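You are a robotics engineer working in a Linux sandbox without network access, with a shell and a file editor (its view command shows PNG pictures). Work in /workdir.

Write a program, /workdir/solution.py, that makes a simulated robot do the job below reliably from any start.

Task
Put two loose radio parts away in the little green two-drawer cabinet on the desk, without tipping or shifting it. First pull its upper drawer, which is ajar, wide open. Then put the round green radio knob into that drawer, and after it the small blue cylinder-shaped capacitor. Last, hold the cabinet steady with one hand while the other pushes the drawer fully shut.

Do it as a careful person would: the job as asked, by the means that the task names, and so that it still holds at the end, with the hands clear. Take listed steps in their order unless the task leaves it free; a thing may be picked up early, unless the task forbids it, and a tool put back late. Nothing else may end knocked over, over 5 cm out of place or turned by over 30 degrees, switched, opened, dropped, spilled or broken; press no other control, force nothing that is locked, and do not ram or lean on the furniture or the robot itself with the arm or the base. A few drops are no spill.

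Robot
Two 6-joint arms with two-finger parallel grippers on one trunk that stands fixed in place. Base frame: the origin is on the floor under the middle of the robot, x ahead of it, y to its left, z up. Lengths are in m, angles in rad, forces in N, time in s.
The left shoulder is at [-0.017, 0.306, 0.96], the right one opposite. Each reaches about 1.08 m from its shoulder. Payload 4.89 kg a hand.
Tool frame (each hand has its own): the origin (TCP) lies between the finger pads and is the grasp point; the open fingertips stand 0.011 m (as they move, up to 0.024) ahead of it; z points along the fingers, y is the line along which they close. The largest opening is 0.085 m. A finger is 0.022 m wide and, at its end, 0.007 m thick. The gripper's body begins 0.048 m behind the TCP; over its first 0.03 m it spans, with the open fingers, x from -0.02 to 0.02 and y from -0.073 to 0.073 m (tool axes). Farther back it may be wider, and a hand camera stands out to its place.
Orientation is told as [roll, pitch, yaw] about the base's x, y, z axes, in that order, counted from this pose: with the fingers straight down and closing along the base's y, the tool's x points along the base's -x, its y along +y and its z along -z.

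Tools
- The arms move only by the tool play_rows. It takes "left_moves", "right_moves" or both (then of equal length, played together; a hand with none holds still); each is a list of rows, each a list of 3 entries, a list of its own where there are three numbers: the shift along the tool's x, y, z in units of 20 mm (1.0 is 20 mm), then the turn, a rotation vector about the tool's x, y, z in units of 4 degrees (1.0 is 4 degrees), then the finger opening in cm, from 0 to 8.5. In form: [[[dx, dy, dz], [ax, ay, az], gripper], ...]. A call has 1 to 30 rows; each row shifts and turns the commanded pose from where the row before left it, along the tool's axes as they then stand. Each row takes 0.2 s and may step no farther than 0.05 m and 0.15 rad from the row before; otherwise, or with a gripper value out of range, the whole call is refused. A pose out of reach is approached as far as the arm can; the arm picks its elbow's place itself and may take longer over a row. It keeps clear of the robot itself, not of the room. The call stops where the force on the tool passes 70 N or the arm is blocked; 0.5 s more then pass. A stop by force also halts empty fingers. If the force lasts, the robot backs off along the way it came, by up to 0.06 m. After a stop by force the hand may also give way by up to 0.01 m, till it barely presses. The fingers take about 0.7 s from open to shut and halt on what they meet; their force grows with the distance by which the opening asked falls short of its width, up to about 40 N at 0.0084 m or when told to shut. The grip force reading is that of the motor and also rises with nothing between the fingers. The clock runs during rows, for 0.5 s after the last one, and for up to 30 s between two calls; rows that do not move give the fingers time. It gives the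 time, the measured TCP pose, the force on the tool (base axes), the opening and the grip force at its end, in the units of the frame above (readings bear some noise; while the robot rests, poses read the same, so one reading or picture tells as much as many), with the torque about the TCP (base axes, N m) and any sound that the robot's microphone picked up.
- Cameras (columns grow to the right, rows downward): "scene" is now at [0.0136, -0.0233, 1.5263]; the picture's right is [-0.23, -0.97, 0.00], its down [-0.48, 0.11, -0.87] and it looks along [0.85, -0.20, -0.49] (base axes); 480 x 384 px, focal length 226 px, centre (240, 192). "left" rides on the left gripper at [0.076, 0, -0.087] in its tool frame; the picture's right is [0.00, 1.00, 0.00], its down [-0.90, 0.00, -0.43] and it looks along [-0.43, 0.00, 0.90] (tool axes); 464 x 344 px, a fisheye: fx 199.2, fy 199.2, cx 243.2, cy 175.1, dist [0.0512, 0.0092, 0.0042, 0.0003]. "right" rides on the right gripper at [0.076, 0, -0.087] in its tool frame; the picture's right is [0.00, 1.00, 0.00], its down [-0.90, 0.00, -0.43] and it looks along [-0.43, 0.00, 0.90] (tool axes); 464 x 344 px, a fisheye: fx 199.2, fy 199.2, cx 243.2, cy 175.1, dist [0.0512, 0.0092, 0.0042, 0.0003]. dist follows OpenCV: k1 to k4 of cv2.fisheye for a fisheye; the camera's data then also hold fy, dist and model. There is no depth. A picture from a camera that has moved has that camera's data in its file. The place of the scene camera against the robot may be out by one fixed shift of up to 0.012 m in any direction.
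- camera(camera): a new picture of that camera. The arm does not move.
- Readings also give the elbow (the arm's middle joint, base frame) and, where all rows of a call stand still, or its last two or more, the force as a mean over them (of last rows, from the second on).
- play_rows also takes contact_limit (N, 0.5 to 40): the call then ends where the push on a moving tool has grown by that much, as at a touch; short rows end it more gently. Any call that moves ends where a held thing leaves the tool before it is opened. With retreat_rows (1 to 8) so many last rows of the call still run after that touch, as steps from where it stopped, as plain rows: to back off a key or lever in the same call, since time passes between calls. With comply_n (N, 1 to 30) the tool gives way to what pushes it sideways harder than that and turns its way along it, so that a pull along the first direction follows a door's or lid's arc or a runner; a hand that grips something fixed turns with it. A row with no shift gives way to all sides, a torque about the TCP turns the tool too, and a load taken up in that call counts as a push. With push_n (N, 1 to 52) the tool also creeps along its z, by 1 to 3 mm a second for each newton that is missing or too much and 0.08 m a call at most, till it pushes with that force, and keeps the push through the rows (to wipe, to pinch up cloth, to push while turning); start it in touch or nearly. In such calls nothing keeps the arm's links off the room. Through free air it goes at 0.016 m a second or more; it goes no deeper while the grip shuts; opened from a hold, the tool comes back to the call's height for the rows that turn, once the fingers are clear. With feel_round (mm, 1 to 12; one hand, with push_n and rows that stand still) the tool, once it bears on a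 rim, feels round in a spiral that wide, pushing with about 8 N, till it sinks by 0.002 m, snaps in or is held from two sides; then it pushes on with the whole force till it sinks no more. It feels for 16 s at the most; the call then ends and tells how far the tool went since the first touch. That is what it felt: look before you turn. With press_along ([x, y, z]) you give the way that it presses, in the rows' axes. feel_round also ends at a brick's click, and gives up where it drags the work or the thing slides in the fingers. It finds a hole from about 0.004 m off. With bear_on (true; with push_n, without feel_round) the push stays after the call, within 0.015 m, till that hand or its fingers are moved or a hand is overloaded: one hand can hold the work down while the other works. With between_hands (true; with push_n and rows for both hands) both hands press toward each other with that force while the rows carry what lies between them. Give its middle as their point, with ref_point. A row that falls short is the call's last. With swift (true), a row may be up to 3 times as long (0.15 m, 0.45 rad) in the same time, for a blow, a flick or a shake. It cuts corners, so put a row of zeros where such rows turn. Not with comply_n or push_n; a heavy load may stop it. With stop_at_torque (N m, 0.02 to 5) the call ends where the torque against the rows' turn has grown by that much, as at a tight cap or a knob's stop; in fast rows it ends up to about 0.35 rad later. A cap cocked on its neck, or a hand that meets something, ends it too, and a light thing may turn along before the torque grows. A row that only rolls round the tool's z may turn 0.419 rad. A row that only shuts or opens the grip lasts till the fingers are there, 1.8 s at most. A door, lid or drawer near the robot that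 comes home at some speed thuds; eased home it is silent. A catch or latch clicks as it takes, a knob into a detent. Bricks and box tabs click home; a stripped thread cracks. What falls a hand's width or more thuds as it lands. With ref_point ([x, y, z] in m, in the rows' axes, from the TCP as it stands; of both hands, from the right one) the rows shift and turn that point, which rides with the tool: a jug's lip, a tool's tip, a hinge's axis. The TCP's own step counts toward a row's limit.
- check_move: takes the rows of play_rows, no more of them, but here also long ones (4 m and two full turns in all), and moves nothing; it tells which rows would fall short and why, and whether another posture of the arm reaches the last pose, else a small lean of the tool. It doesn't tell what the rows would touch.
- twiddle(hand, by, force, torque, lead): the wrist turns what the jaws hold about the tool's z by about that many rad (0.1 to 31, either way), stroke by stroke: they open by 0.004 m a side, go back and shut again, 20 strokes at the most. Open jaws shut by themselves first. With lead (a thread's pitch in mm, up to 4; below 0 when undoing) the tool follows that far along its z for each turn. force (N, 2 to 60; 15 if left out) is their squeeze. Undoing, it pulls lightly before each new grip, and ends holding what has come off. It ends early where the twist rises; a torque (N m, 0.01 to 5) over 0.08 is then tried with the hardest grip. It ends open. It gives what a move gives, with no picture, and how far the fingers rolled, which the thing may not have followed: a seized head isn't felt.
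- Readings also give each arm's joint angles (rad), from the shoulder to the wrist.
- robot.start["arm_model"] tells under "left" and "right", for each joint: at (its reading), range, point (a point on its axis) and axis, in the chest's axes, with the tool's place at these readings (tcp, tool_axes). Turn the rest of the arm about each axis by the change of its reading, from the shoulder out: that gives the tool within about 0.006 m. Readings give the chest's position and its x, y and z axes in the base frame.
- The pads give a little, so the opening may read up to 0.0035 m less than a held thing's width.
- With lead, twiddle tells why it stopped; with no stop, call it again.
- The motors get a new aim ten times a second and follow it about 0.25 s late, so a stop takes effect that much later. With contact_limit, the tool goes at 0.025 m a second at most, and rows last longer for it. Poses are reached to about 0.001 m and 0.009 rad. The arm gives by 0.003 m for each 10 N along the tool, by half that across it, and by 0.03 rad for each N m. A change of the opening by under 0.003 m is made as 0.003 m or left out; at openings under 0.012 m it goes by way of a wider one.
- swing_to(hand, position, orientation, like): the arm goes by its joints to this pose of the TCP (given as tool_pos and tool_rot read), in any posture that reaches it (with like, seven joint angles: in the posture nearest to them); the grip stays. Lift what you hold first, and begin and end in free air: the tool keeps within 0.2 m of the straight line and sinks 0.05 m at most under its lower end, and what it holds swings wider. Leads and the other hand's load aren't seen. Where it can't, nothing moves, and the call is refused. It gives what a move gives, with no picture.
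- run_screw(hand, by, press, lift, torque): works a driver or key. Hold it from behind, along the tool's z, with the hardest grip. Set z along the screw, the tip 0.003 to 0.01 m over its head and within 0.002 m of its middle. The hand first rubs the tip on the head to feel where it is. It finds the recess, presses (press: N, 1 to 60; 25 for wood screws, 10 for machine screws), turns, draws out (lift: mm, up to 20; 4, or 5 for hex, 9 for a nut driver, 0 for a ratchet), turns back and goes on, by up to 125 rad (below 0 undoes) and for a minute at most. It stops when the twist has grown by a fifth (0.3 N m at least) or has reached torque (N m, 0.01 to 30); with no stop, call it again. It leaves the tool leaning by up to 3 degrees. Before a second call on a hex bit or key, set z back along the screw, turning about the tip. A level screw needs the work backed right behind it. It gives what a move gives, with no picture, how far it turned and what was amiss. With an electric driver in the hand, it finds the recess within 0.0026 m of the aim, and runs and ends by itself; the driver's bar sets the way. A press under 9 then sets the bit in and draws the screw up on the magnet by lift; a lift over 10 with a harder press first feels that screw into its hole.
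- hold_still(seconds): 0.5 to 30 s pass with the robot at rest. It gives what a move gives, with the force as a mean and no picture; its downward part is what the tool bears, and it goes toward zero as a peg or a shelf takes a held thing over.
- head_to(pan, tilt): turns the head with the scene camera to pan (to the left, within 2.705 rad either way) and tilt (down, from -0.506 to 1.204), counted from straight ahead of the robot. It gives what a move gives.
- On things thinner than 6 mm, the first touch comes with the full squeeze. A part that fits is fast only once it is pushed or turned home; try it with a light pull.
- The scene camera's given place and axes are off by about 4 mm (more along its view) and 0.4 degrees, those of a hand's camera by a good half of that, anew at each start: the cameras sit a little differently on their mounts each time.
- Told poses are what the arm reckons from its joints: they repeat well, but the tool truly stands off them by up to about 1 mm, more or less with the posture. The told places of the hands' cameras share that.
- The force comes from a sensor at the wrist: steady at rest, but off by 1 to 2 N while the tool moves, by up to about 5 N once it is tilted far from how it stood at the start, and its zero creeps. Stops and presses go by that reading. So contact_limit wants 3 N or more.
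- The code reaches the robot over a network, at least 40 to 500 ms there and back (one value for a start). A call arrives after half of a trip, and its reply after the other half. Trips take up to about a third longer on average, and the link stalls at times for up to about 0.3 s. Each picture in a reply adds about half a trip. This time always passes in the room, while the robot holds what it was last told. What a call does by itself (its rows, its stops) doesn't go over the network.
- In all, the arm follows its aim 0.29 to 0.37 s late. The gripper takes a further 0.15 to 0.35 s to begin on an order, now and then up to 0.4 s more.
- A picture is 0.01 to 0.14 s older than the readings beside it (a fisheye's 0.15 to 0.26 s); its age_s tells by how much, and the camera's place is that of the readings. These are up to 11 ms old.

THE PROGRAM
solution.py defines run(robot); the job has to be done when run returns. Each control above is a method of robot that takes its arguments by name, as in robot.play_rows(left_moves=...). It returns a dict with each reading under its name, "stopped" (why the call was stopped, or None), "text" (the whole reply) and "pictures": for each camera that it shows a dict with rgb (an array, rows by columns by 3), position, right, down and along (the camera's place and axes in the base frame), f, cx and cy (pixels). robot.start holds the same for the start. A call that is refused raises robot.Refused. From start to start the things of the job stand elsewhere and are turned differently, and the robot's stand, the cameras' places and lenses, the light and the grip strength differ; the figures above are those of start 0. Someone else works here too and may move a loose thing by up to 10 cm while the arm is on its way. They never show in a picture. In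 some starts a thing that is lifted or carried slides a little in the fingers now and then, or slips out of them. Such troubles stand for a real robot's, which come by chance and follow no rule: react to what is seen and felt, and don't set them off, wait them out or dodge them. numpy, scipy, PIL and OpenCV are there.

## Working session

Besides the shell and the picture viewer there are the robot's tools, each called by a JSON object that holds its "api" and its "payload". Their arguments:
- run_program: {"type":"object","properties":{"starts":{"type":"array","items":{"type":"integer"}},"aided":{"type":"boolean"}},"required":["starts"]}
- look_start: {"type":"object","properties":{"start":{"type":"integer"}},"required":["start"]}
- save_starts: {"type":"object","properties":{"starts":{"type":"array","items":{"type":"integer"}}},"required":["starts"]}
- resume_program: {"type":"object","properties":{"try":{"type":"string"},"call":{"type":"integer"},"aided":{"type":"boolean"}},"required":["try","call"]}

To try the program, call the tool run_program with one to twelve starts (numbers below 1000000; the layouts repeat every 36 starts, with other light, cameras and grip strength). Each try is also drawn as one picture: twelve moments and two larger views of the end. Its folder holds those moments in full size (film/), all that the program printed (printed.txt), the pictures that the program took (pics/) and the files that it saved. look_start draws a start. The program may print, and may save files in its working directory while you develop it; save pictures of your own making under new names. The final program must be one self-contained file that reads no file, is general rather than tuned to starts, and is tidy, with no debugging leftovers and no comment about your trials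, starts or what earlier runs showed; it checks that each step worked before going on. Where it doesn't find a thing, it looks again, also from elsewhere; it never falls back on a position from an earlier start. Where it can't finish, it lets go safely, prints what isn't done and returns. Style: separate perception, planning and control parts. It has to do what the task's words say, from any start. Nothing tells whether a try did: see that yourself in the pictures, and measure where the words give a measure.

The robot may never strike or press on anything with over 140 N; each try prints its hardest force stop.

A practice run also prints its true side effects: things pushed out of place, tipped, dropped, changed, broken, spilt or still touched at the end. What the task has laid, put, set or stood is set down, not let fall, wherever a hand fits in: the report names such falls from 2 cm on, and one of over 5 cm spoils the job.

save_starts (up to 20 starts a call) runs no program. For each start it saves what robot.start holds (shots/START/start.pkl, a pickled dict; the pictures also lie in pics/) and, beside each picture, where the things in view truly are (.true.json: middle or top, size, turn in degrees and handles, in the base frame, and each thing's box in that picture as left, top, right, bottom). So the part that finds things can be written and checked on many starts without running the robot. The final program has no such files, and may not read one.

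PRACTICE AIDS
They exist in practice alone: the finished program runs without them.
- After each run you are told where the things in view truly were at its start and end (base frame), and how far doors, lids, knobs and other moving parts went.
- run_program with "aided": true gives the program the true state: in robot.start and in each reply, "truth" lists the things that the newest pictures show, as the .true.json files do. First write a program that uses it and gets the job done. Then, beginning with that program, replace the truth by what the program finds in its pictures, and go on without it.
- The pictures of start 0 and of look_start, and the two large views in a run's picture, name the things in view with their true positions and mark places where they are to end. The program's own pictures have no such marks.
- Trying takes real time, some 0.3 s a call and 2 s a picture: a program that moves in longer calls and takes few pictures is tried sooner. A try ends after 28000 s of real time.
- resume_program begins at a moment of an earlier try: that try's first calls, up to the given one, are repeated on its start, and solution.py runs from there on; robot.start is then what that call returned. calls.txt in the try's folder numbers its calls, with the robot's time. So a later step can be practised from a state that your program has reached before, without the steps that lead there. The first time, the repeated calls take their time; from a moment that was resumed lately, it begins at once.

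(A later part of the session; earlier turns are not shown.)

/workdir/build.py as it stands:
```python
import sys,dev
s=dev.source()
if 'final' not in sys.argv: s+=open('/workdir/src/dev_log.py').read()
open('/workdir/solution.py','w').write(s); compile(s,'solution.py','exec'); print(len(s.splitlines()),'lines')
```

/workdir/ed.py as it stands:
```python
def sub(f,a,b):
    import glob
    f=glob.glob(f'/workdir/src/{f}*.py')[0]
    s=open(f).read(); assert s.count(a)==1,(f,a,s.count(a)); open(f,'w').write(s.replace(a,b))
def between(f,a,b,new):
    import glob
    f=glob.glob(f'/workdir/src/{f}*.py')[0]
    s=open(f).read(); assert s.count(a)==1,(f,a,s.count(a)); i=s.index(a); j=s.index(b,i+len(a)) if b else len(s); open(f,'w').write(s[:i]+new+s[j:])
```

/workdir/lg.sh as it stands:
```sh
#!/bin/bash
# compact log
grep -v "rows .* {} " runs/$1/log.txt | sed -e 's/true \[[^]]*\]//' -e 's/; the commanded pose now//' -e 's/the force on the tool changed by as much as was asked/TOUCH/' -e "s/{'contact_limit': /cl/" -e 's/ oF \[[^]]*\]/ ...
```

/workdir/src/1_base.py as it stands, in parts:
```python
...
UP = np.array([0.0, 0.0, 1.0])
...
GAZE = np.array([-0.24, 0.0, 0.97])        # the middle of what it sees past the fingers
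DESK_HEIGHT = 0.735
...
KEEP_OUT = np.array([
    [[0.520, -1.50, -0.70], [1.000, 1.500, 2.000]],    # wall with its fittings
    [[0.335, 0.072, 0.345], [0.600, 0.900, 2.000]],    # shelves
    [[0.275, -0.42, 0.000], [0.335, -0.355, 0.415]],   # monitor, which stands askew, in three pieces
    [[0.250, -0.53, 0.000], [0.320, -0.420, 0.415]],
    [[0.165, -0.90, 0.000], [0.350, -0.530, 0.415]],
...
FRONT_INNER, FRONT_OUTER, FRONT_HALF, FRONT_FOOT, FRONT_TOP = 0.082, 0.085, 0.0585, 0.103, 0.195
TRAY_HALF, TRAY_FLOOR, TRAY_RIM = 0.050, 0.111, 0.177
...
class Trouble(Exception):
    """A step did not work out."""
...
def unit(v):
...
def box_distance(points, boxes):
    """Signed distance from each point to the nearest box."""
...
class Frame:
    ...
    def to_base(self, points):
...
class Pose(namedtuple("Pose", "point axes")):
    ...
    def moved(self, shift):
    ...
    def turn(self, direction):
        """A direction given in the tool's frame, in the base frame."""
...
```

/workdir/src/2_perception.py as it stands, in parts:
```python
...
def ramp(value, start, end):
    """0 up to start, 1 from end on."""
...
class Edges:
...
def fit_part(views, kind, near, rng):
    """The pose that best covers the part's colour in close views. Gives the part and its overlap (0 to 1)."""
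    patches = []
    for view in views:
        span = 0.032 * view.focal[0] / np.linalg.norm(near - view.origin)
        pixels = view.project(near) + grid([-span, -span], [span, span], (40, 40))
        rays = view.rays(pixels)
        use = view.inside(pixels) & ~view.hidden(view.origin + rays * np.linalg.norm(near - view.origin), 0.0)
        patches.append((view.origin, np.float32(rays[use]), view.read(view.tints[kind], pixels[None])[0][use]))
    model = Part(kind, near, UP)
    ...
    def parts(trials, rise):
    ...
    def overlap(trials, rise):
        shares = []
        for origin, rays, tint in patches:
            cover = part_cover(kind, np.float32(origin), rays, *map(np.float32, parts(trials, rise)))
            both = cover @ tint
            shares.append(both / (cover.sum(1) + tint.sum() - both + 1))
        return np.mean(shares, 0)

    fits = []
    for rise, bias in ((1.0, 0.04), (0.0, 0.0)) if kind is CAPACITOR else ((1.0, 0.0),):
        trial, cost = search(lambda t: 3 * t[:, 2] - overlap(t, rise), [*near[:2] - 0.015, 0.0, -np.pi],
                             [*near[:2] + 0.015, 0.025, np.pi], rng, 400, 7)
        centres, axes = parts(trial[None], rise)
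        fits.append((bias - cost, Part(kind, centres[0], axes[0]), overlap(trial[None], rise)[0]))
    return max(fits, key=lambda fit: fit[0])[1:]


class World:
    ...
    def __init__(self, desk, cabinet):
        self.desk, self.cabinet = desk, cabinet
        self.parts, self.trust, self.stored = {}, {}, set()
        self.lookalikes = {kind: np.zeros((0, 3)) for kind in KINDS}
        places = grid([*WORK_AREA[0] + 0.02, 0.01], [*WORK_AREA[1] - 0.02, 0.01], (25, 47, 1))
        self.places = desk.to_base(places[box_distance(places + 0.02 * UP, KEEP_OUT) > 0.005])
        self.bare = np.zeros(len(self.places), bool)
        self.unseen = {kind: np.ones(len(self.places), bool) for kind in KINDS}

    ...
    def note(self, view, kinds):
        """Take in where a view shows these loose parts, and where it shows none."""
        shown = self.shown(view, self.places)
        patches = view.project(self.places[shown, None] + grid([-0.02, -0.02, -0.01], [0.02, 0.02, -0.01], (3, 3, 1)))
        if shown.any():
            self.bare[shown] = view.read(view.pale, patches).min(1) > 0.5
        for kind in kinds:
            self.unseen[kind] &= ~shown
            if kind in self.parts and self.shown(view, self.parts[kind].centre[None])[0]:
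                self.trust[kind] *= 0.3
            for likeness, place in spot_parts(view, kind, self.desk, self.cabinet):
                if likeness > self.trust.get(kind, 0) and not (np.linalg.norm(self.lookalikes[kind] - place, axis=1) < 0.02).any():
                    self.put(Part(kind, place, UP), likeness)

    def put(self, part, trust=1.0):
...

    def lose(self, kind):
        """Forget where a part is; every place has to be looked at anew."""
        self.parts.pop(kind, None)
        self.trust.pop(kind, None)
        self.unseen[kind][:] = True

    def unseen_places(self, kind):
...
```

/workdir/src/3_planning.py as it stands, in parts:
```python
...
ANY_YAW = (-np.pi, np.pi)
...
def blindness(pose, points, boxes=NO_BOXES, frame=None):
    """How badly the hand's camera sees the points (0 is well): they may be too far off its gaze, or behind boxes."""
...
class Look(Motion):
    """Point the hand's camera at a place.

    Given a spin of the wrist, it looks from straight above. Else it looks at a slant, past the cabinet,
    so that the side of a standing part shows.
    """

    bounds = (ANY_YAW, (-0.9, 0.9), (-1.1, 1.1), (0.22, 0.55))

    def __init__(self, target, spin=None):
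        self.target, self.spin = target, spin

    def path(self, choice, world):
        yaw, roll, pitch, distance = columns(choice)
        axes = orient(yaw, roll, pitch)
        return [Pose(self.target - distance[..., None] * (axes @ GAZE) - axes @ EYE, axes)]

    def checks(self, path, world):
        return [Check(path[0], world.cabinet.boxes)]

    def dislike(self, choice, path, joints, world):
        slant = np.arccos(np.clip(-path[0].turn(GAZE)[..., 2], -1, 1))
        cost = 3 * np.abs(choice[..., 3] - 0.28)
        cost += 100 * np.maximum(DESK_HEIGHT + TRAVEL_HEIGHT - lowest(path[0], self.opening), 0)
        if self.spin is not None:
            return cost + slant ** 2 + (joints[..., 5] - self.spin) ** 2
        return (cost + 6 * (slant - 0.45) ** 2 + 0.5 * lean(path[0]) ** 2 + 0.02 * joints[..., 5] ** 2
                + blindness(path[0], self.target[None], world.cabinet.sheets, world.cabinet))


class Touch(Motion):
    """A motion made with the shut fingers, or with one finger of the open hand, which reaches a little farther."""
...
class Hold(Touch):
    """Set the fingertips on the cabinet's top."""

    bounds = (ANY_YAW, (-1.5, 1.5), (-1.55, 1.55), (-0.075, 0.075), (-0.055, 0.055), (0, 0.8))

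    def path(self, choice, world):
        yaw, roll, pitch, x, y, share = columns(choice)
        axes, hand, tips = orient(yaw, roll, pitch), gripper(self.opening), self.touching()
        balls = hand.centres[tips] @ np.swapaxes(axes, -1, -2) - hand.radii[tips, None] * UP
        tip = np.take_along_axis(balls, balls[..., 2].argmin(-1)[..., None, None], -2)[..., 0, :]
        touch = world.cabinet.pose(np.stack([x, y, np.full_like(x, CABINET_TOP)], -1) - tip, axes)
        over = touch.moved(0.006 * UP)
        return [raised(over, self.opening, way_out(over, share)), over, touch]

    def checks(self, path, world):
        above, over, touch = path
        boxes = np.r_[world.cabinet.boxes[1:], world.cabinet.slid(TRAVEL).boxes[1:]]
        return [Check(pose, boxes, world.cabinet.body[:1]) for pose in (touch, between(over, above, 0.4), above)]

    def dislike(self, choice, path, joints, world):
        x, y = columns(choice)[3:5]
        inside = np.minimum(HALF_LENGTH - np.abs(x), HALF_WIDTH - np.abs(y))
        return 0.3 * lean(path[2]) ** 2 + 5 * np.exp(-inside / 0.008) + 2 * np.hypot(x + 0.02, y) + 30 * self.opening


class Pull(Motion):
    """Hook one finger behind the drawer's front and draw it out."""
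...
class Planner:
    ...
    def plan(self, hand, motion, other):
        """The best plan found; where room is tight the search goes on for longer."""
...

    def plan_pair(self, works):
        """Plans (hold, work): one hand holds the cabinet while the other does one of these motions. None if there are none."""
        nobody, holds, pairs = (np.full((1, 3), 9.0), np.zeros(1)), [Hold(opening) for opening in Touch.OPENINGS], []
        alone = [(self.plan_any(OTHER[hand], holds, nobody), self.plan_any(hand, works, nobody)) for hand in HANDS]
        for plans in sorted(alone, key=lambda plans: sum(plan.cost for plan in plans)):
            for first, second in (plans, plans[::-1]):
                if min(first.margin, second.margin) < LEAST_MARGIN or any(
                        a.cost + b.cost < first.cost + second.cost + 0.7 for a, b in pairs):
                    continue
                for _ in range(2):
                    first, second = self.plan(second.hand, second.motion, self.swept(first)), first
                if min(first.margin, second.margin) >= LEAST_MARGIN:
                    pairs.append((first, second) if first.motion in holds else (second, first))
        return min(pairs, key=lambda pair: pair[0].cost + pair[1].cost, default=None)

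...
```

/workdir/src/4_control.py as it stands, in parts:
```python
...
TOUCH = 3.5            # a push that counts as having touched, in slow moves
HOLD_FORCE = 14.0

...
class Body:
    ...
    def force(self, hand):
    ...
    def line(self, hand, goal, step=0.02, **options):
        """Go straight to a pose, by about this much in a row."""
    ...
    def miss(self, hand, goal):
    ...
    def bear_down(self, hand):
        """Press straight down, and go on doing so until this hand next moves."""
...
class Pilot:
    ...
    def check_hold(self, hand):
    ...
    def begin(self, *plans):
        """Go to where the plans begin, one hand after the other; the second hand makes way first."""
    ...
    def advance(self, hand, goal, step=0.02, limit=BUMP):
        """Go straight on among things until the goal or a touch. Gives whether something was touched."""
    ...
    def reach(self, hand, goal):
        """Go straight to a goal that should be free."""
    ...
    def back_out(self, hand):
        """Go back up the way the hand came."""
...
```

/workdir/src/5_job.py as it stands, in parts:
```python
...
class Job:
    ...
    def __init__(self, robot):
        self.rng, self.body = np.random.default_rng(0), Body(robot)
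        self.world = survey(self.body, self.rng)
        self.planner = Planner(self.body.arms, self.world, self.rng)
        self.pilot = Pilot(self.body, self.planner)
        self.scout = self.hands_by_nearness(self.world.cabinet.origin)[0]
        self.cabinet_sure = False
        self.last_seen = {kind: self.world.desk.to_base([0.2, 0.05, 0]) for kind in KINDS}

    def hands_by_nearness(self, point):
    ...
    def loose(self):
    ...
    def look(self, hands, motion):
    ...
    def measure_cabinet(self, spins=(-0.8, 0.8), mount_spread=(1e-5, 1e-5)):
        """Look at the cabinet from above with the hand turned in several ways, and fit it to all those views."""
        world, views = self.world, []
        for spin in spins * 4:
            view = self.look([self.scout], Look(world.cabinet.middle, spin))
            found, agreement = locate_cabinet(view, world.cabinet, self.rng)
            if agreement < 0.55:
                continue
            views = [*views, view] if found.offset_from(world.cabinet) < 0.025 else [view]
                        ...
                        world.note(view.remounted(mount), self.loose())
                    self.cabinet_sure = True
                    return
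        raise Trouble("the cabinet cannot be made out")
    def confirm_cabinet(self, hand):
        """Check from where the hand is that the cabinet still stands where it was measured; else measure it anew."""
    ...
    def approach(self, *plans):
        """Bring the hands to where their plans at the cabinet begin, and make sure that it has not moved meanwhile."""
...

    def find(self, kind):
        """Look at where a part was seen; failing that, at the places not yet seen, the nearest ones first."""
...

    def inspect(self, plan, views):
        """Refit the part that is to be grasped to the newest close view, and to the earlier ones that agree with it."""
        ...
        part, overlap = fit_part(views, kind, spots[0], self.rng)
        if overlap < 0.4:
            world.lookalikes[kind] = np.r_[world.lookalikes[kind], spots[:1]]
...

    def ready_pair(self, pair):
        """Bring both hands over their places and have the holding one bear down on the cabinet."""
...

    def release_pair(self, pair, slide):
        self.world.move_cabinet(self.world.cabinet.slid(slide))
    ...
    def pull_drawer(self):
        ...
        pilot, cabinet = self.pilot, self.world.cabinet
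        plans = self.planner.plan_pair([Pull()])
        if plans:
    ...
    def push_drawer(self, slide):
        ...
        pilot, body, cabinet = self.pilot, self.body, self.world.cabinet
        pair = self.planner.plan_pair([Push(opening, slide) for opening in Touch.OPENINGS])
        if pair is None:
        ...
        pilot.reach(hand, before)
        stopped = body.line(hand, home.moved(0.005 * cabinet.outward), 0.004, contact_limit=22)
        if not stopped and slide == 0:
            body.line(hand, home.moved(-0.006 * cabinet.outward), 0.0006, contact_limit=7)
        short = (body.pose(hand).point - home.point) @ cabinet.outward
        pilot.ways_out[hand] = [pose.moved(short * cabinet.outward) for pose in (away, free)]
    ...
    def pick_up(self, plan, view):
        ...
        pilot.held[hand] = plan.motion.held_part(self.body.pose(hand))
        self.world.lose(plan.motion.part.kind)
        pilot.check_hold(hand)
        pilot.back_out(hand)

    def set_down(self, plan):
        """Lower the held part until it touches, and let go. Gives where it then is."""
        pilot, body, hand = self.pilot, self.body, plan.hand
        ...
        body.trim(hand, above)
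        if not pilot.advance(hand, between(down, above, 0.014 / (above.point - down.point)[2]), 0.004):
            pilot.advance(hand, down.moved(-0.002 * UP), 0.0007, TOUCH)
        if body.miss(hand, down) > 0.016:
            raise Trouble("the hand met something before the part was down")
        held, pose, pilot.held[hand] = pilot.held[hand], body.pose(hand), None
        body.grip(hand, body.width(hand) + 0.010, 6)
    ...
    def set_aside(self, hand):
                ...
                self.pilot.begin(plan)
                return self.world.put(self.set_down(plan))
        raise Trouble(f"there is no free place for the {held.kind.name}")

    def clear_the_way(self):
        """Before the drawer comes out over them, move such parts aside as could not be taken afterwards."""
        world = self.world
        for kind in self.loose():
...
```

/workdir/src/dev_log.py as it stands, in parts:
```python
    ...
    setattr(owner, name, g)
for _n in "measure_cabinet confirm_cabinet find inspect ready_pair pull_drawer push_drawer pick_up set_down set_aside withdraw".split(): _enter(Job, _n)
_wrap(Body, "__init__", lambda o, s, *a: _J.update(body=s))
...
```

```bash
cd /workdir; python - <<'E'
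from ed import *
# perception
sub(2,'''        self.parts, self.trust, self.stored = {}, {}, set()''','''        self.parts, self.trust, self.lifted, self.stored = {}, {}, set(), set()''')
sub(2,'''                if likeness > self.trust.get(kind, 0) and not (np.linalg.norm(self.lookalikes[kind] - place, axis=1) < 0.02).any():
''','''                possible = kind in self.lifted or place[2] < DESK_HEIGHT + TRAY_FLOOR
                if possible and likeness > self.trust.get(kind, 0) and (np.linalg.norm(self.lookalikes[kind] - place, axis=1) > 0.02).all():
''')
sub(2,'''box_distance(places + 0.02 * UP, KEEP_OUT) > 0.005]''','''box_distance(places + 0.02 * UP, KEEP_OUT) > 0.02]''')
sub(2,'''Gives the part and its overlap (0 to 1)."""''','''Gives the part and its overlap (0 to 1) in the last view."""''')
sub(2,'''        return np.mean(shares, 0)
''','''        return np.array(shares)
''')
sub(2,'''3 * t[:, 2] - overlap(t, rise),''','''3 * t[:, 2] - overlap(t, rise).mean(0),''')
sub(2,'''overlap(trial[None], rise)[0]))''','''overlap(trial[None], rise)[-1, 0]))''')
# planning
sub(3,'''    Given a spin of the wrist, it looks from straight above. Else it looks at a slant, past the cabinet,
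    so that the side of a standing part shows.
''','''    Given a spin of the wrist, it looks from straight above. Else it looks at a slant, past the cabinet,
    so that the side of a standing part shows, and from another side than an earlier view.
''')
sub(3,'''    def __init__(self, target, spin=None):
        self.target, self.spin = target, spin
''','''    def __init__(self, target, spin=None, earlier=None):
        self.target, self.spin = target, spin
        self.shunned = unit(target - earlier.origin) if earlier else UP
''')
sub(3,'''                + blindness(path[0], self.target[None], world.cabinet.sheets, world.cabinet))
''','''                + ramp(path[0].turn(GAZE) @ self.shunned, 0.8, 1.0)
                + blindness(path[0], self.target[None], world.cabinet.sheets, world.cabinet))
''')
sub(3,'''    """Set the fingertips on the cabinet's top."""

    bounds = (ANY_YAW, (-1.5, 1.5), (-1.55, 1.55), (-0.075, 0.075), (-0.055, 0.055), (0, 0.8))
''','''    """Set the fingertips on the cabinet's top, as nearly as can be at a given x."""

    bounds = (ANY_YAW, (-1.5, 1.5), (-1.55, 1.55), (-0.075, 0.075), (-0.055, 0.055), (0, 0.8))

    def __init__(self, opening, aim):
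        super().__init__(opening)
        self.aim = aim
''')
sub(3,'2 * np.hypot(x + 0.02, y)','2 * np.hypot(x - self.aim, y)')
sub(3,'''    def plan_pair(self, works):
        """Plans (hold, work): one hand holds the cabinet while the other does one of these motions. None if there are none."""
        nobody, holds, pairs = (np.full((1, 3), 9.0), np.zeros(1)), [Hold(opening) for opening in Touch.OPENINGS], []
''','''    def plan_pair(self, works, aim):
        """Plans (hold, work): one hand holds the cabinet near x = aim, the other does one of these motions. Or None."""
        nobody, holds, pairs = (np.full((1, 3), 9.0), np.zeros(1)), [Hold(opening, aim) for opening in Touch.OPENINGS], []
''')
sub(4,'HOLD_FORCE = 14.0','HOLD_FORCE = 22.0')
# job
between(5,'    def find(self, kind):','    def inspect','''    def sight(self, kind, place):
        """Look at a place, from two sides if need be. Gives a view that shows the part there, or None."""
        world, view = self.world, None
        for _ in range(2):
            view = self.look(self.hands_by_nearness(place), Look(place, earlier=view))
            world.forget(kind)
            world.note(view, self.loose())
            if kind in world.parts and np.linalg.norm(world.parts[kind].centre - place) < 0.04:
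                self.last_seen[kind] = world.parts[kind].centre
                return view
            if world.trust.get(kind, 0) > 0.6:
                break
        return None

    def search_on(self, kind):
        """Look at the nearest place that has not been seen yet; when there is none, begin anew."""
        world = self.world
        places = world.unseen_places(kind)
        if not len(places):
            world.lookalikes[kind] = np.zeros((0, 3))
            world.lose(kind)
            return self.measure_cabinet()
        place = places[np.linalg.norm(places - self.last_seen[kind], axis=1).argmin()]
        world.unseen[kind] &= np.linalg.norm(world.places - place, axis=1) > 0.035
        world.note(self.look(self.hands_by_nearness(place), Look(place)), self.loose())

    def find(self, kind):
        """Look at where a part was seen, and search for it if it is not there. Gives a near view of it."""
        for _ in range(20):
            if kind not in self.world.parts:
                self.search_on(kind)
            elif view := self.sight(kind, self.world.parts[kind].centre):
                return view
        raise Trouble(f"the {kind.name} is nowhere to be seen")

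''')
sub(2,'''    def lose(self, kind):
        """Forget where a part is; every place has to be looked at anew."""
        self.parts.pop(kind, None)
        self.trust.pop(kind, None)
''','''    def forget(self, kind):
        self.parts.pop(kind, None)
        self.trust.pop(kind, None)

    def lose(self, kind):
        """Forget where a part is; every place has to be looked at anew."""
        self.forget(kind)
''')
sub(5,'if overlap < 0.4:','if overlap < 0.3:')
between(5,'    def ready_pair(self','    def release_pair','''    def hold_cabinet(self, hold):
        _, over, touch = self.pilot.path(hold)
        self.pilot.reach(hold.hand, over)
        free = self.body.force(hold.hand)
        if not self.pilot.advance(hold.hand, touch.moved(-0.006 * UP), 0.001, TOUCH):
            raise Trouble("the holding hand did not meet the cabinet")
        self.body.bear_down(hold.hand)
        if (self.body.force(hold.hand) - free)[2] < HOLD_FORCE / 3:
            raise Trouble("the holding hand does not bear on the cabinet")

    def ready_pair(self, pair):
        """Bring both hands over their places and have the holding one bear down on the cabinet."""
        hold, work = pair
        self.approach(*sorted(pair, key=lambda plan: plan.hand == self.scout))
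        self.hold_cabinet(hold)
        if not self.confirm_cabinet(work.hand):
            self.pilot.begin(*pair)
            self.hold_cabinet(hold)

''')
sub(5,'plan_pair([Pull()])','plan_pair([Pull()], -0.025)')
sub(5,'for opening in Touch.OPENINGS])','for opening in Touch.OPENINGS], 0.025)')
sub(5,'''        stopped = body.line(hand, home.moved(0.005 * cabinet.outward), 0.004, contact_limit=22)
        if not stopped and slide == 0:
            body.line(hand, home.moved(-0.006 * cabinet.outward), 0.0006, contact_limit=7)
''','''        stopped = body.line(hand, home.moved(0.005 * cabinet.outward), 0.004, rest=2, contact_limit=22)
        if not stopped and slide == 0:
            body.line(hand, home.moved(-0.005 * cabinet.outward), 0.0004, contact_limit=4.5)
''')
sub(5,'''        self.world.lose(plan.motion.part.kind)
''','''        self.world.lose(plan.motion.part.kind)
''')
sub(5,'''        pilot.check_hold(hand)
        pilot.back_out(hand)

    def set_down''','''        pilot.check_hold(hand)
        self.world.lifted.add(plan.motion.part.kind)
        pilot.back_out(hand)

    def set_down''')
sub(5,'''        if not pilot.advance(hand, between(down, above, 0.014 / (above.point - down.point)[2]), 0.004):
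            pilot.advance(hand, down.moved(-0.002 * UP), 0.0007, TOUCH)
        if body.miss(hand, down) > 0.016:
            raise Trouble("the hand met something before the part was down")
''','''        touched = (pilot.advance(hand, between(down, above, 0.011 / (above.point - down.point)[2]), 0.004)
                   or pilot.advance(hand, down.moved(-0.011 * UP), 0.0008, TOUCH))
        if not touched or body.miss(hand, down) > 0.016:
            self.measure_cabinet()
            raise Trouble("the part did not touch down where it should")
''')
sub(5,'''        world.put(self.set_down(plan))
        self.find(kind)
        if not world.cabinet.holds(world.parts[kind].centre):
            raise Trouble(f"the {kind.name} is not in the drawer")
        world.stored.add(kind)
''','''        felt = self.set_down(plan)
        if not self.sight(kind, felt.centre) and world.trust.get(kind, 0) < 0.6:
            world.put(felt)
        if not world.cabinet.holds(world.parts[kind].centre):
            raise Trouble(f"the {kind.name} is not in the drawer")
        world.stored.add(kind)
''')
sub(5,'''        self.cabinet_sure = False
''','')
sub(5,'''                    self.cabinet_sure = True
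''','')
E
sed -i 's/^for _n in "measure_cabinet/for _n in "sight search_on hold_cabinet measure_cabinet/' src/dev_log.py; python build.py
```

```text
1772 lines
```

```bash
cd /workdir; python - <<'E'
from ed import *
sub(5,'''            view = self.look(self.hands_by_nearness(place), Look(place, earlier=view))
            world.forget(kind)
''','''            world.forget(kind)
            view = self.look(self.hands_by_nearness(place), Look(place, earlier=view))
''')
sub(5,'''        for _ in range(20):
            if kind not in self.world.parts:
                self.search_on(kind)
            elif view := self.sight(kind, self.world.parts[kind].centre):
                return view
''','''        world = self.world
        if kind in world.lifted and kind not in world.parts:  # it may have fallen into the drawer
            place = world.cabinet.to_base([FRONT_INNER + world.cabinet.slide / 2, 0, TRAY_FLOOR])
            world.note(self.look(self.hands_by_nearness(place), Look(place)), self.loose())
        for _ in range(20):
            if kind not in world.parts:
                self.search_on(kind)
            elif view := self.sight(kind, world.parts[kind].centre):
                return view
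''')
E
python build.py
```

```text
1776 lines
```

{"api": "run_program", "payload": {"starts": [1,6,13,15,18,29], "aided": true}}

```text
start 1: the program ran to its end; ended at 364 s after 125 calls; force stops 0; side effects: none; picture: runs/010_start1/film.png
truly, at the start (base frame, m): upper card file drawer middle [0.745, -0.288, 0.869], slid to 0.025 (shut 0.0, open 0.116); radio knob middle [0.948, -0.188, 0.743], turned -144.0 degrees; capacitor middle [0.73, -0.15, 0.755], turned -90.0 degrees; card file middle [0.732, -0.334, 0.835], turned 164.0 degrees
truly, at the end (base frame, m): upper card file drawer middle [0.741, -0.312, 0.869], slid to 0.0 (shut 0.0, open 0.116); inside of the upper card file drawer top [0.737, -0.325, 0.846], turned 161.0 degrees; card file middle [0.734, -0.334, 0.835], turned 161.0 degrees
truly, parts that move: upper card file drawer slides from 0 (shut) to 116 (open) mm: 25 at the start, -0 to 108.9 on the way, 0 at the end; lower card file drawer slides from 0 (shut) to 116 (open) mm: 0 at the start, 0 to 0 on the way, 0 at the end; desk light switch turns from 0 (shut) to 44 (open) degrees: 44 at the start, 44 to 44 on the way, 44 at the end; adding machine total key slides from 0 (shut) to 3 (open) mm: -0 at the start, -0 to -0 on the way, -0 at the end; adding machine clear key slides from 0 (shut) to 3 (open) mm: -0 at the start, -0 to -0 on the way, -0 at the end; adding machine three key slides from 0 (shut) to 3 (open) mm: -0 at the start, -0 to -0 on the way, -0 at the end; adding machine minus key slides from 0 (shut) to 3 (open) mm: -0 at the start, -0 to -0 on the way, -0 at the end; adding machine plus key slides from 0 (shut) to 3 (open) mm: -0 at the start, -0 to -0 on the way, -0 at the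 end
Trying again: the knob is not in the fingers.
Trying again: the cabinet has been moved.
Done: both parts are in the drawer, and it is shut.
pictures 28 real 777 s

start 6: the program ran to its end; ended at 772 s after 223 calls; force stops 0; side effects: none; picture: runs/010_start6/film.png
truly, at the start (base frame, m): upper card file drawer middle [0.934, -0.005, 0.869], slid to 0.025 (shut 0.0, open 0.116); card file middle [0.952, 0.039, 0.835], turned -23.0 degrees
truly, at the end (base frame, m): upper card file drawer middle [0.942, -0.075, 0.869], slid to 0.1118 (shut 0.0, open 0.116); radio knob middle [0.763, 0.222, 0.747], turned 55.0 degrees; capacitor middle [0.834, 0.198, 0.755], turned -45.0 degrees; card file middle [1.01, 0.041, 0.835], turned -30.0 degrees
truly, parts that move: upper card file drawer slides from 0 (shut) to 116 (open) mm: 25 at the start, 24.9 to 111.8 on the way, 111.8 at the end; lower card file drawer slides from 0 (shut) to 116 (open) mm: 0 at the start, 0 to 0 on the way, 0 at the end; desk light switch turns from 0 (shut) to 44 (open) degrees: 44 at the start, 44 to 44 on the way, 44 at the end; weather board reset key slides from 0 (shut) to 3 (open) mm: -0 at the start, -0 to -0 on the way, -0 at the end; swivel chair seat turns from 0 (shut) to 360 (open) degrees: 0 at the start, 0 to 0 on the way, 0 at the end; adding machine total key slides from 0 (shut) to 3 (open) mm: -0 at the start, -0 to -0 on the way, -0 at the end; adding machine minus key slides from 0 (shut) to 3 (open) mm: -0 at the start, -0 to -0 on the way, -0 at the end; adding machine three key slides from 0 (shut) to 3 (open) mm: -0 at the start, -0 to -0 on the way, -0 at the end
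Trying again: the cabinet has been moved.
Trying again: the knob has to be taken anew to get into the drawer.
Trying again: the knob has to be taken anew to get into the drawer.
Trying again: the knob has to be taken anew to get into the drawer.
Trying again: the knob has to be taken anew to get into the drawer.
Trying again: the knob has to be taken anew to get into the drawer.
Trying again: the knob has to be taken anew to get into the drawer.
Trying again: the knob has to be taken anew to get into the drawer.
Trying again: the knob has to be taken anew to get into the drawer.
Not done: put the knob in, put the capacitor in, shut the drawer.
pictures 28 real 1673 s

start 13: the program ran to its end; ended at 338 s after 105 calls; force stops 0; side effects: none; picture: runs/010_start13/film.png
truly, at the start (base frame, m): upper card file drawer middle [0.767, -0.308, 0.869], slid to 0.025 (shut 0.0, open 0.116); inside of the upper card file drawer top [0.777, -0.315, 0.846], turned -124.0 degrees; capacitor middle [0.73, -0.15, 0.755], turned -90.0 degrees; card file middle [0.806, -0.334, 0.835], turned -124.0 degrees
truly, at the end (base frame, m): upper card file drawer middle [0.787, -0.322, 0.869], slid to 0.0 (shut 0.0, open 0.116); radio knob middle [0.794, -0.34, 0.855], turned 37.0 degrees; inside of the upper card file drawer top [0.798, -0.329, 0.846], turned -124.0 degrees; capacitor middle [0.767, -0.313, 0.861], turned 132.0 degrees; card file middle [0.806, -0.334, 0.835], turned -124.0 degrees
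truly, parts that move: upper card file drawer slides from 0 (shut) to 116 (open) mm: 25 at the start, -0 to 109.4 on the way, 0 at the end; lower card file drawer slides from 0 (shut) to 116 (open) mm: 0 at the start, 0 to 0 on the way, 0 at the end; desk light switch turns from 0 (shut) to 44 (open) degrees: 44 at the start, 44 to 44 on the way, 44 at the end; adding machine total key slides from 0 (shut) to 3 (open) mm: -0 at the start, -0 to -0 on the way, -0 at the end; adding machine three key slides from 0 (shut) to 3 (open) mm: -0 at the start, -0 to -0 on the way, -0 at the end; adding machine clear key slides from 0 (shut) to 3 (open) mm: -0 at the start, -0 to -0 on the way, -0 at the end; weather board reset key slides from 0 (shut) to 3 (open) mm: -0 at the start, -0 to -0 on the way, -0 at the end; adding machine minus key slides from 0 (shut) to 3 (open) mm: -0 at the start, -0 to -0 on the way, -0 at the end
Done: both parts are in the drawer, and it is shut.
pictures 21 real 724 s

start 15: the program ran to its end; ended at 444 s after 133 calls; force stops 0; side effects: none; picture: runs/010_start15/film.png
truly, at the start (base frame, m): upper card file drawer middle [0.793, -0.374, 0.869], slid to 0.025 (shut 0.0, open 0.116); radio knob middle [0.887, -0.347, 0.743], turned -8.0 degrees; capacitor middle [0.73, -0.15, 0.755], turned -90.0 degrees; card file middle [0.752, -0.398, 0.835], turned 120.0 degrees
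truly, at the end (base frame, m): upper card file drawer middle [0.771, -0.386, 0.869], slid to 0.0 (shut 0.0, open 0.116); radio knob middle [0.797, -0.395, 0.855], turned -46.0 degrees; capacitor middle [0.746, -0.381, 0.861], turned 144.0 degrees; card file middle [0.752, -0.398, 0.835], turned 121.0 degrees
truly, parts that move: upper card file drawer slides from 0 (shut) to 116 (open) mm: 25 at the start, -0 to 112.5 on the way, 0 at the end; desk light switch turns from 0 (shut) to 44 (open) degrees: 44 at the start, 44 to 44 on the way, 44 at the end; adding machine total key slides from 0 (shut) to 3 (open) mm: -0 at the start, -0 to -0 on the way, -0 at the end; lower card file drawer slides from 0 (shut) to 116 (open) mm: 0 at the start, 0 to 0 on the way, 0 at the end; adding machine minus key slides from 0 (shut) to 3 (open) mm: -0 at the start, -0 to -0 on the way, -0 at the end; adding machine plus key slides from 0 (shut) to 3 (open) mm: -0 at the start, -0 to -0 on the way, -0 at the end; weather board reset key slides from 0 (shut) to 3 (open) mm: -0 at the start, -0 to -0 on the way, -0 at the end; adding machine three key slides from 0 (shut) to 3 (open) mm: -0 at the start, -0 to -0 on the way, -0 at the end
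Trying again: the fingers met something on the way down.
Done: both parts are in the drawer, and it is shut.
pictures 24 real 946 s

start 18: the program ran to its end; ended at 315 s after 91 calls; force stops 0; side effects: none; picture: runs/010_start18/film.png
truly, at the start (base frame, m): upper card file drawer middle [0.917, -0.397, 0.869], slid to 0.025 (shut 0.0, open 0.116); radio knob middle [0.95, -0.109, 0.743], turned 138.0 degrees; capacitor middle [0.73, -0.2, 0.755], turned -90.0 degrees; card file middle [0.902, -0.442, 0.835], turned 161.0 degrees
truly, at the end (base frame, m): upper card file drawer middle [0.94, -0.334, 0.869], slid to 0.0895 (shut 0.0, open 0.116); card file middle [0.903, -0.44, 0.835], turned 161.0 degrees
truly, parts that move: upper card file drawer slides from 0 (shut) to 116 (open) mm: 25 at the start, 25 to 107.2 on the way, 89.5 at the end; lower card file drawer slides from 0 (shut) to 116 (open) mm: 0 at the start, 0 to 0 on the way, 0 at the end; desk light switch turns from 0 (shut) to 44 (open) degrees: 44 at the start, 44 to 44 on the way, 44 at the end; weather board reset key slides from 0 (shut) to 3 (open) mm: -0 at the start, -0 to -0 on the way, -0 at the end; adding machine total key slides from 0 (shut) to 3 (open) mm: -0 at the start, -0 to -0 on the way, -0 at the end; adding machine minus key slides from 0 (shut) to 3 (open) mm: -0 at the start, -0 to -0 on the way, -0 at the end; adding machine plus key slides from 0 (shut) to 3 (open) mm: -0 at the start, -0 to -0 on the way, -0 at the end; adding machine three key slides from 0 (shut) to 3 (open) mm: -0 at the start, -0 to -0 on the way, -0 at the end
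Done: both parts are in the drawer, and it is shut.
pictures 19 real 668 s

start 29: the program ran to its end; ended at 479 s after 132 calls; force stops 0; side effects: none; picture: runs/010_start29/film.png
truly, at the start (base frame, m): upper card file drawer middle [0.851, -0.344, 0.869], slid to 0.025 (shut 0.0, open 0.116); radio knob middle [0.934, -0.231, 0.743], turned 80.0 degrees; capacitor middle [0.73, -0.2, 0.755], turned -90.0 degrees; card file middle [0.831, -0.387, 0.835], turned 155.0 degrees
truly, at the end (base frame, m): upper card file drawer middle [0.844, -0.368, 0.869], slid to 0.0 (shut 0.0, open 0.116); radio knob middle [0.875, -0.369, 0.855], turned -147.0 degrees; inside of the upper card file drawer top [0.838, -0.379, 0.846], turned 152.0 degrees; capacitor middle [0.841, -0.333, 0.861], turned -118.0 degrees; card file middle [0.833, -0.388, 0.835], turned 152.0 degrees
truly, parts that move: upper card file drawer slides from 0 (shut) to 116 (open) mm: 25 at the start, -0 to 110.5 on the way, 0 at the end; desk light switch turns from 0 (shut) to 44 (open) degrees: 44 at the start, 44 to 44 on the way, 44 at the end; lower card file drawer slides from 0 (shut) to 116 (open) mm: 0 at the start, 0 to 0 on the way, 0 at the end; adding machine total key slides from 0 (shut) to 3 (open) mm: -0 at the start, -0 to -0 on the way, -0 at the end; adding machine minus key slides from 0 (shut) to 3 (open) mm: -0 at the start, -0 to -0 on the way, -0 at the end; adding machine three key slides from 0 (shut) to 3 (open) mm: -0 at the start, -0 to -0 on the way, -0 at the end; adding machine plus key slides from 0 (shut) to 3 (open) mm: -0 at the start, -0 to -0 on the way, -0 at the end; adding machine six key slides from 0 (shut)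 to 3 (open) mm: -0 at the start, -0 to -0 on the way, -0 at the end
Trying again: the knob is no longer where it was.
Trying again: the cabinet has been moved.
Trying again: the capacitor is not in the fingers.
Done: both parts are in the drawer, and it is shut.
pictures 28 real 1031 s
```

```bash
cd /workdir; ./lg.sh 010_start18 | grep -v "plan .* Look\|put 0" | awk '/>> pull_drawer/,/>> find knob/' | head -50; echo ......; ./lg.sh 010_start18 | awk '/>> push_drawer/,0'
```

```text
  20.0 >> pull_drawer (real 43)
  20.0    plan left Hold c121.7 m-3.61 [-3.031  1.156 -0.572  0.075  0.055  0.699]
  20.0    plan left Hold c42.0 m-0.90 [ 2.625  1.084 -0.     0.075  0.055  0.512]
  20.0    plan right Pull c0.8 m1.38 [-1.573 -0.159 -0.869  0.016  0.181  0.007  0.889]
  20.0    plan right Hold c0.0 m3.11 [ 0.486  0.002 -0.004 -0.025 -0.     0.323]
  20.0    plan left Pull c167.7 m-5.04 [1.861 0.89  0.81  0.035 0.188 0.006 0.971]
  20.0    plan right Pull c0.9 m1.40 [-1.577 -0.149 -0.822  0.025  0.182  0.007  1.   ]
  35.2 >> confirm_cabinet (real 75)
  35.2   picture 3 right
  35.2    fit_cab 1 0.84 err [-0.7 -0.1  0.3  0.8] 
  35.2      rows right 4 cl6.0} [0.8674, -0.2928, 0.9787] F [-1.81, 0.57, -0.64] w 0.0452  
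  37.8      rows right 6 cl6.0} [0.9096, -0.3144, 0.9346] F [-2.3, 0.19, -1.16] w 0.0452  
  41.6      rows right 30 cl22} [0.9383, -0.2327, 0.9349] F [-2.1, -2.9, 1.4] w 0.0455  
  48.4      rows right 4 cl22} [0.9392, -0.2272, 0.9347] F [-2.35, -3.51, -0.23] w 0.0455  
  53.3 >> measure_cabinet (real 114)
  61.5   picture 4 right
  61.5    fit_cab 1 0.94 err [-0.6 -0.3  0.1 -0.1] 
  61.5    fit_cab 1 0.93 err [-0.6 -0.3  0.1 -0.1] 
  67.5   picture 5 right
  67.5    fit_cab 1 0.86 err [-0.7  0.2 -0.   0.4] 
  67.5    fit_cab 1 0.88 err [-0.7  0.2 -0.   0.4] 
  67.5    fit_cab 2 0.86 err [-0.6 -0.1  0.1  0.2] 
  67.5 >> find knob (real 142)
......
 217.3 >> push_drawer (real 446)
 217.3    plan left Hold c126.1 m-3.76 [-2.48   0.887 -1.024  0.075  0.055  0.54 ]
 217.3    plan left Hold c38.8 m-0.79 [ 2.633  1.083 -0.001  0.075  0.055  0.064]
 217.3    plan right Push c1.3 m1.40 [ 0.935 -0.478  1.223  0.014  0.173]
 217.3    plan right Hold c0.0 m3.22 [-0.073  0.002  0.004  0.025 -0.     0.315]
 217.3    plan left Push c36.1 m-0.72 [-0.138 -1.144  0.305  0.054  0.181]
 217.3    plan left Push c6.3 m1.13 [ 2.801  1.089 -0.052  0.053  0.172]
 217.3    plan left Push c6.4 m1.11 [ 2.926  1.107 -0.183  0.053  0.172]
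 217.3    plan right Hold c0.0 m2.17 [ 0.134 -0.02   0.     0.024 -0.     0.475]
 217.3 >> ready_pair (real 463)
 257.3 >> confirm_cabinet (real 528)
 257.3   picture 15 right
 257.3    fit_cab 1 0.99 err [-0.7  0.4 -0.1  0.2] 
 257.3 >> hold_cabinet (real 529)
 257.3      rows right 4 cl6.0} [0.9149, -0.4289, 0.9653] F [0.1, -0.63, 0.08] w 0.0  
 259.9      rows right 14 cl3.5} [0.9145, -0.4288, 0.9597] F [-0.7, -0.5, 0.8] w 0.0 stopped in row 10 (right hand): TOUCH  
 262.6      rows right 10 {'push_n': 22.0, 'bear_on': True} [0.9144, -0.4287, 0.9597] F [-4.38, 0.52, 18.79] w 0.0  
 265.3 >> confirm_cabinet (real 548)
 265.3   picture 16 left
 265.3    fit_cab 1 0.76 err [0.4 2.1 0.  0.8] 
 265.3      rows left 9 cl6.0} [0.8954, -0.198, 0.8878] F [0.45, -1.19, 0.13] w 0.0603  
 272.7      rows left 30 cl22} [0.8578, -0.3075, 0.8888] F [-1.0, 0.5, -0.7] w 0.0603  
 279.5      rows left 2 cl22} [0.8578, -0.3077, 0.889] F [-1.17, -0.12, -1.01] w 0.0603  
 280.7      rows left 27 cl4.5} [0.8532, -0.3179, 0.8887] F [-1.1, 1.8, -0.6] w 0.0603  
 293.3 >> measure_cabinet (real 623)
 293.3    plan right Look c0.1 m2.45 [ 0.758 -0.196  0.054  0.28 ]
 303.9   picture 17 right
 303.9    fit_cab 1 0.95 err [  0.   -0.9   0.  -91.5] 
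 303.9    fit_cab 1 0.95 err [  0.   -0.9   0.  -91.5] 
 303.9    plan right Look c0.1 m2.50 [-1.183  0.191  0.167  0.28 ]
 310.1   picture 18 right
 310.1    fit_cab 1 0.96 err [  0.2  -0.3   0.1 -91.5] 
 310.1    fit_cab 1 0.96 err [  0.2  -0.3   0.1 -91.5] 
 310.1    fit_cab 2 0.95 err [  0.1  -0.7   0.  -91.5] 
 310.1 >> withdraw (real 658)
```

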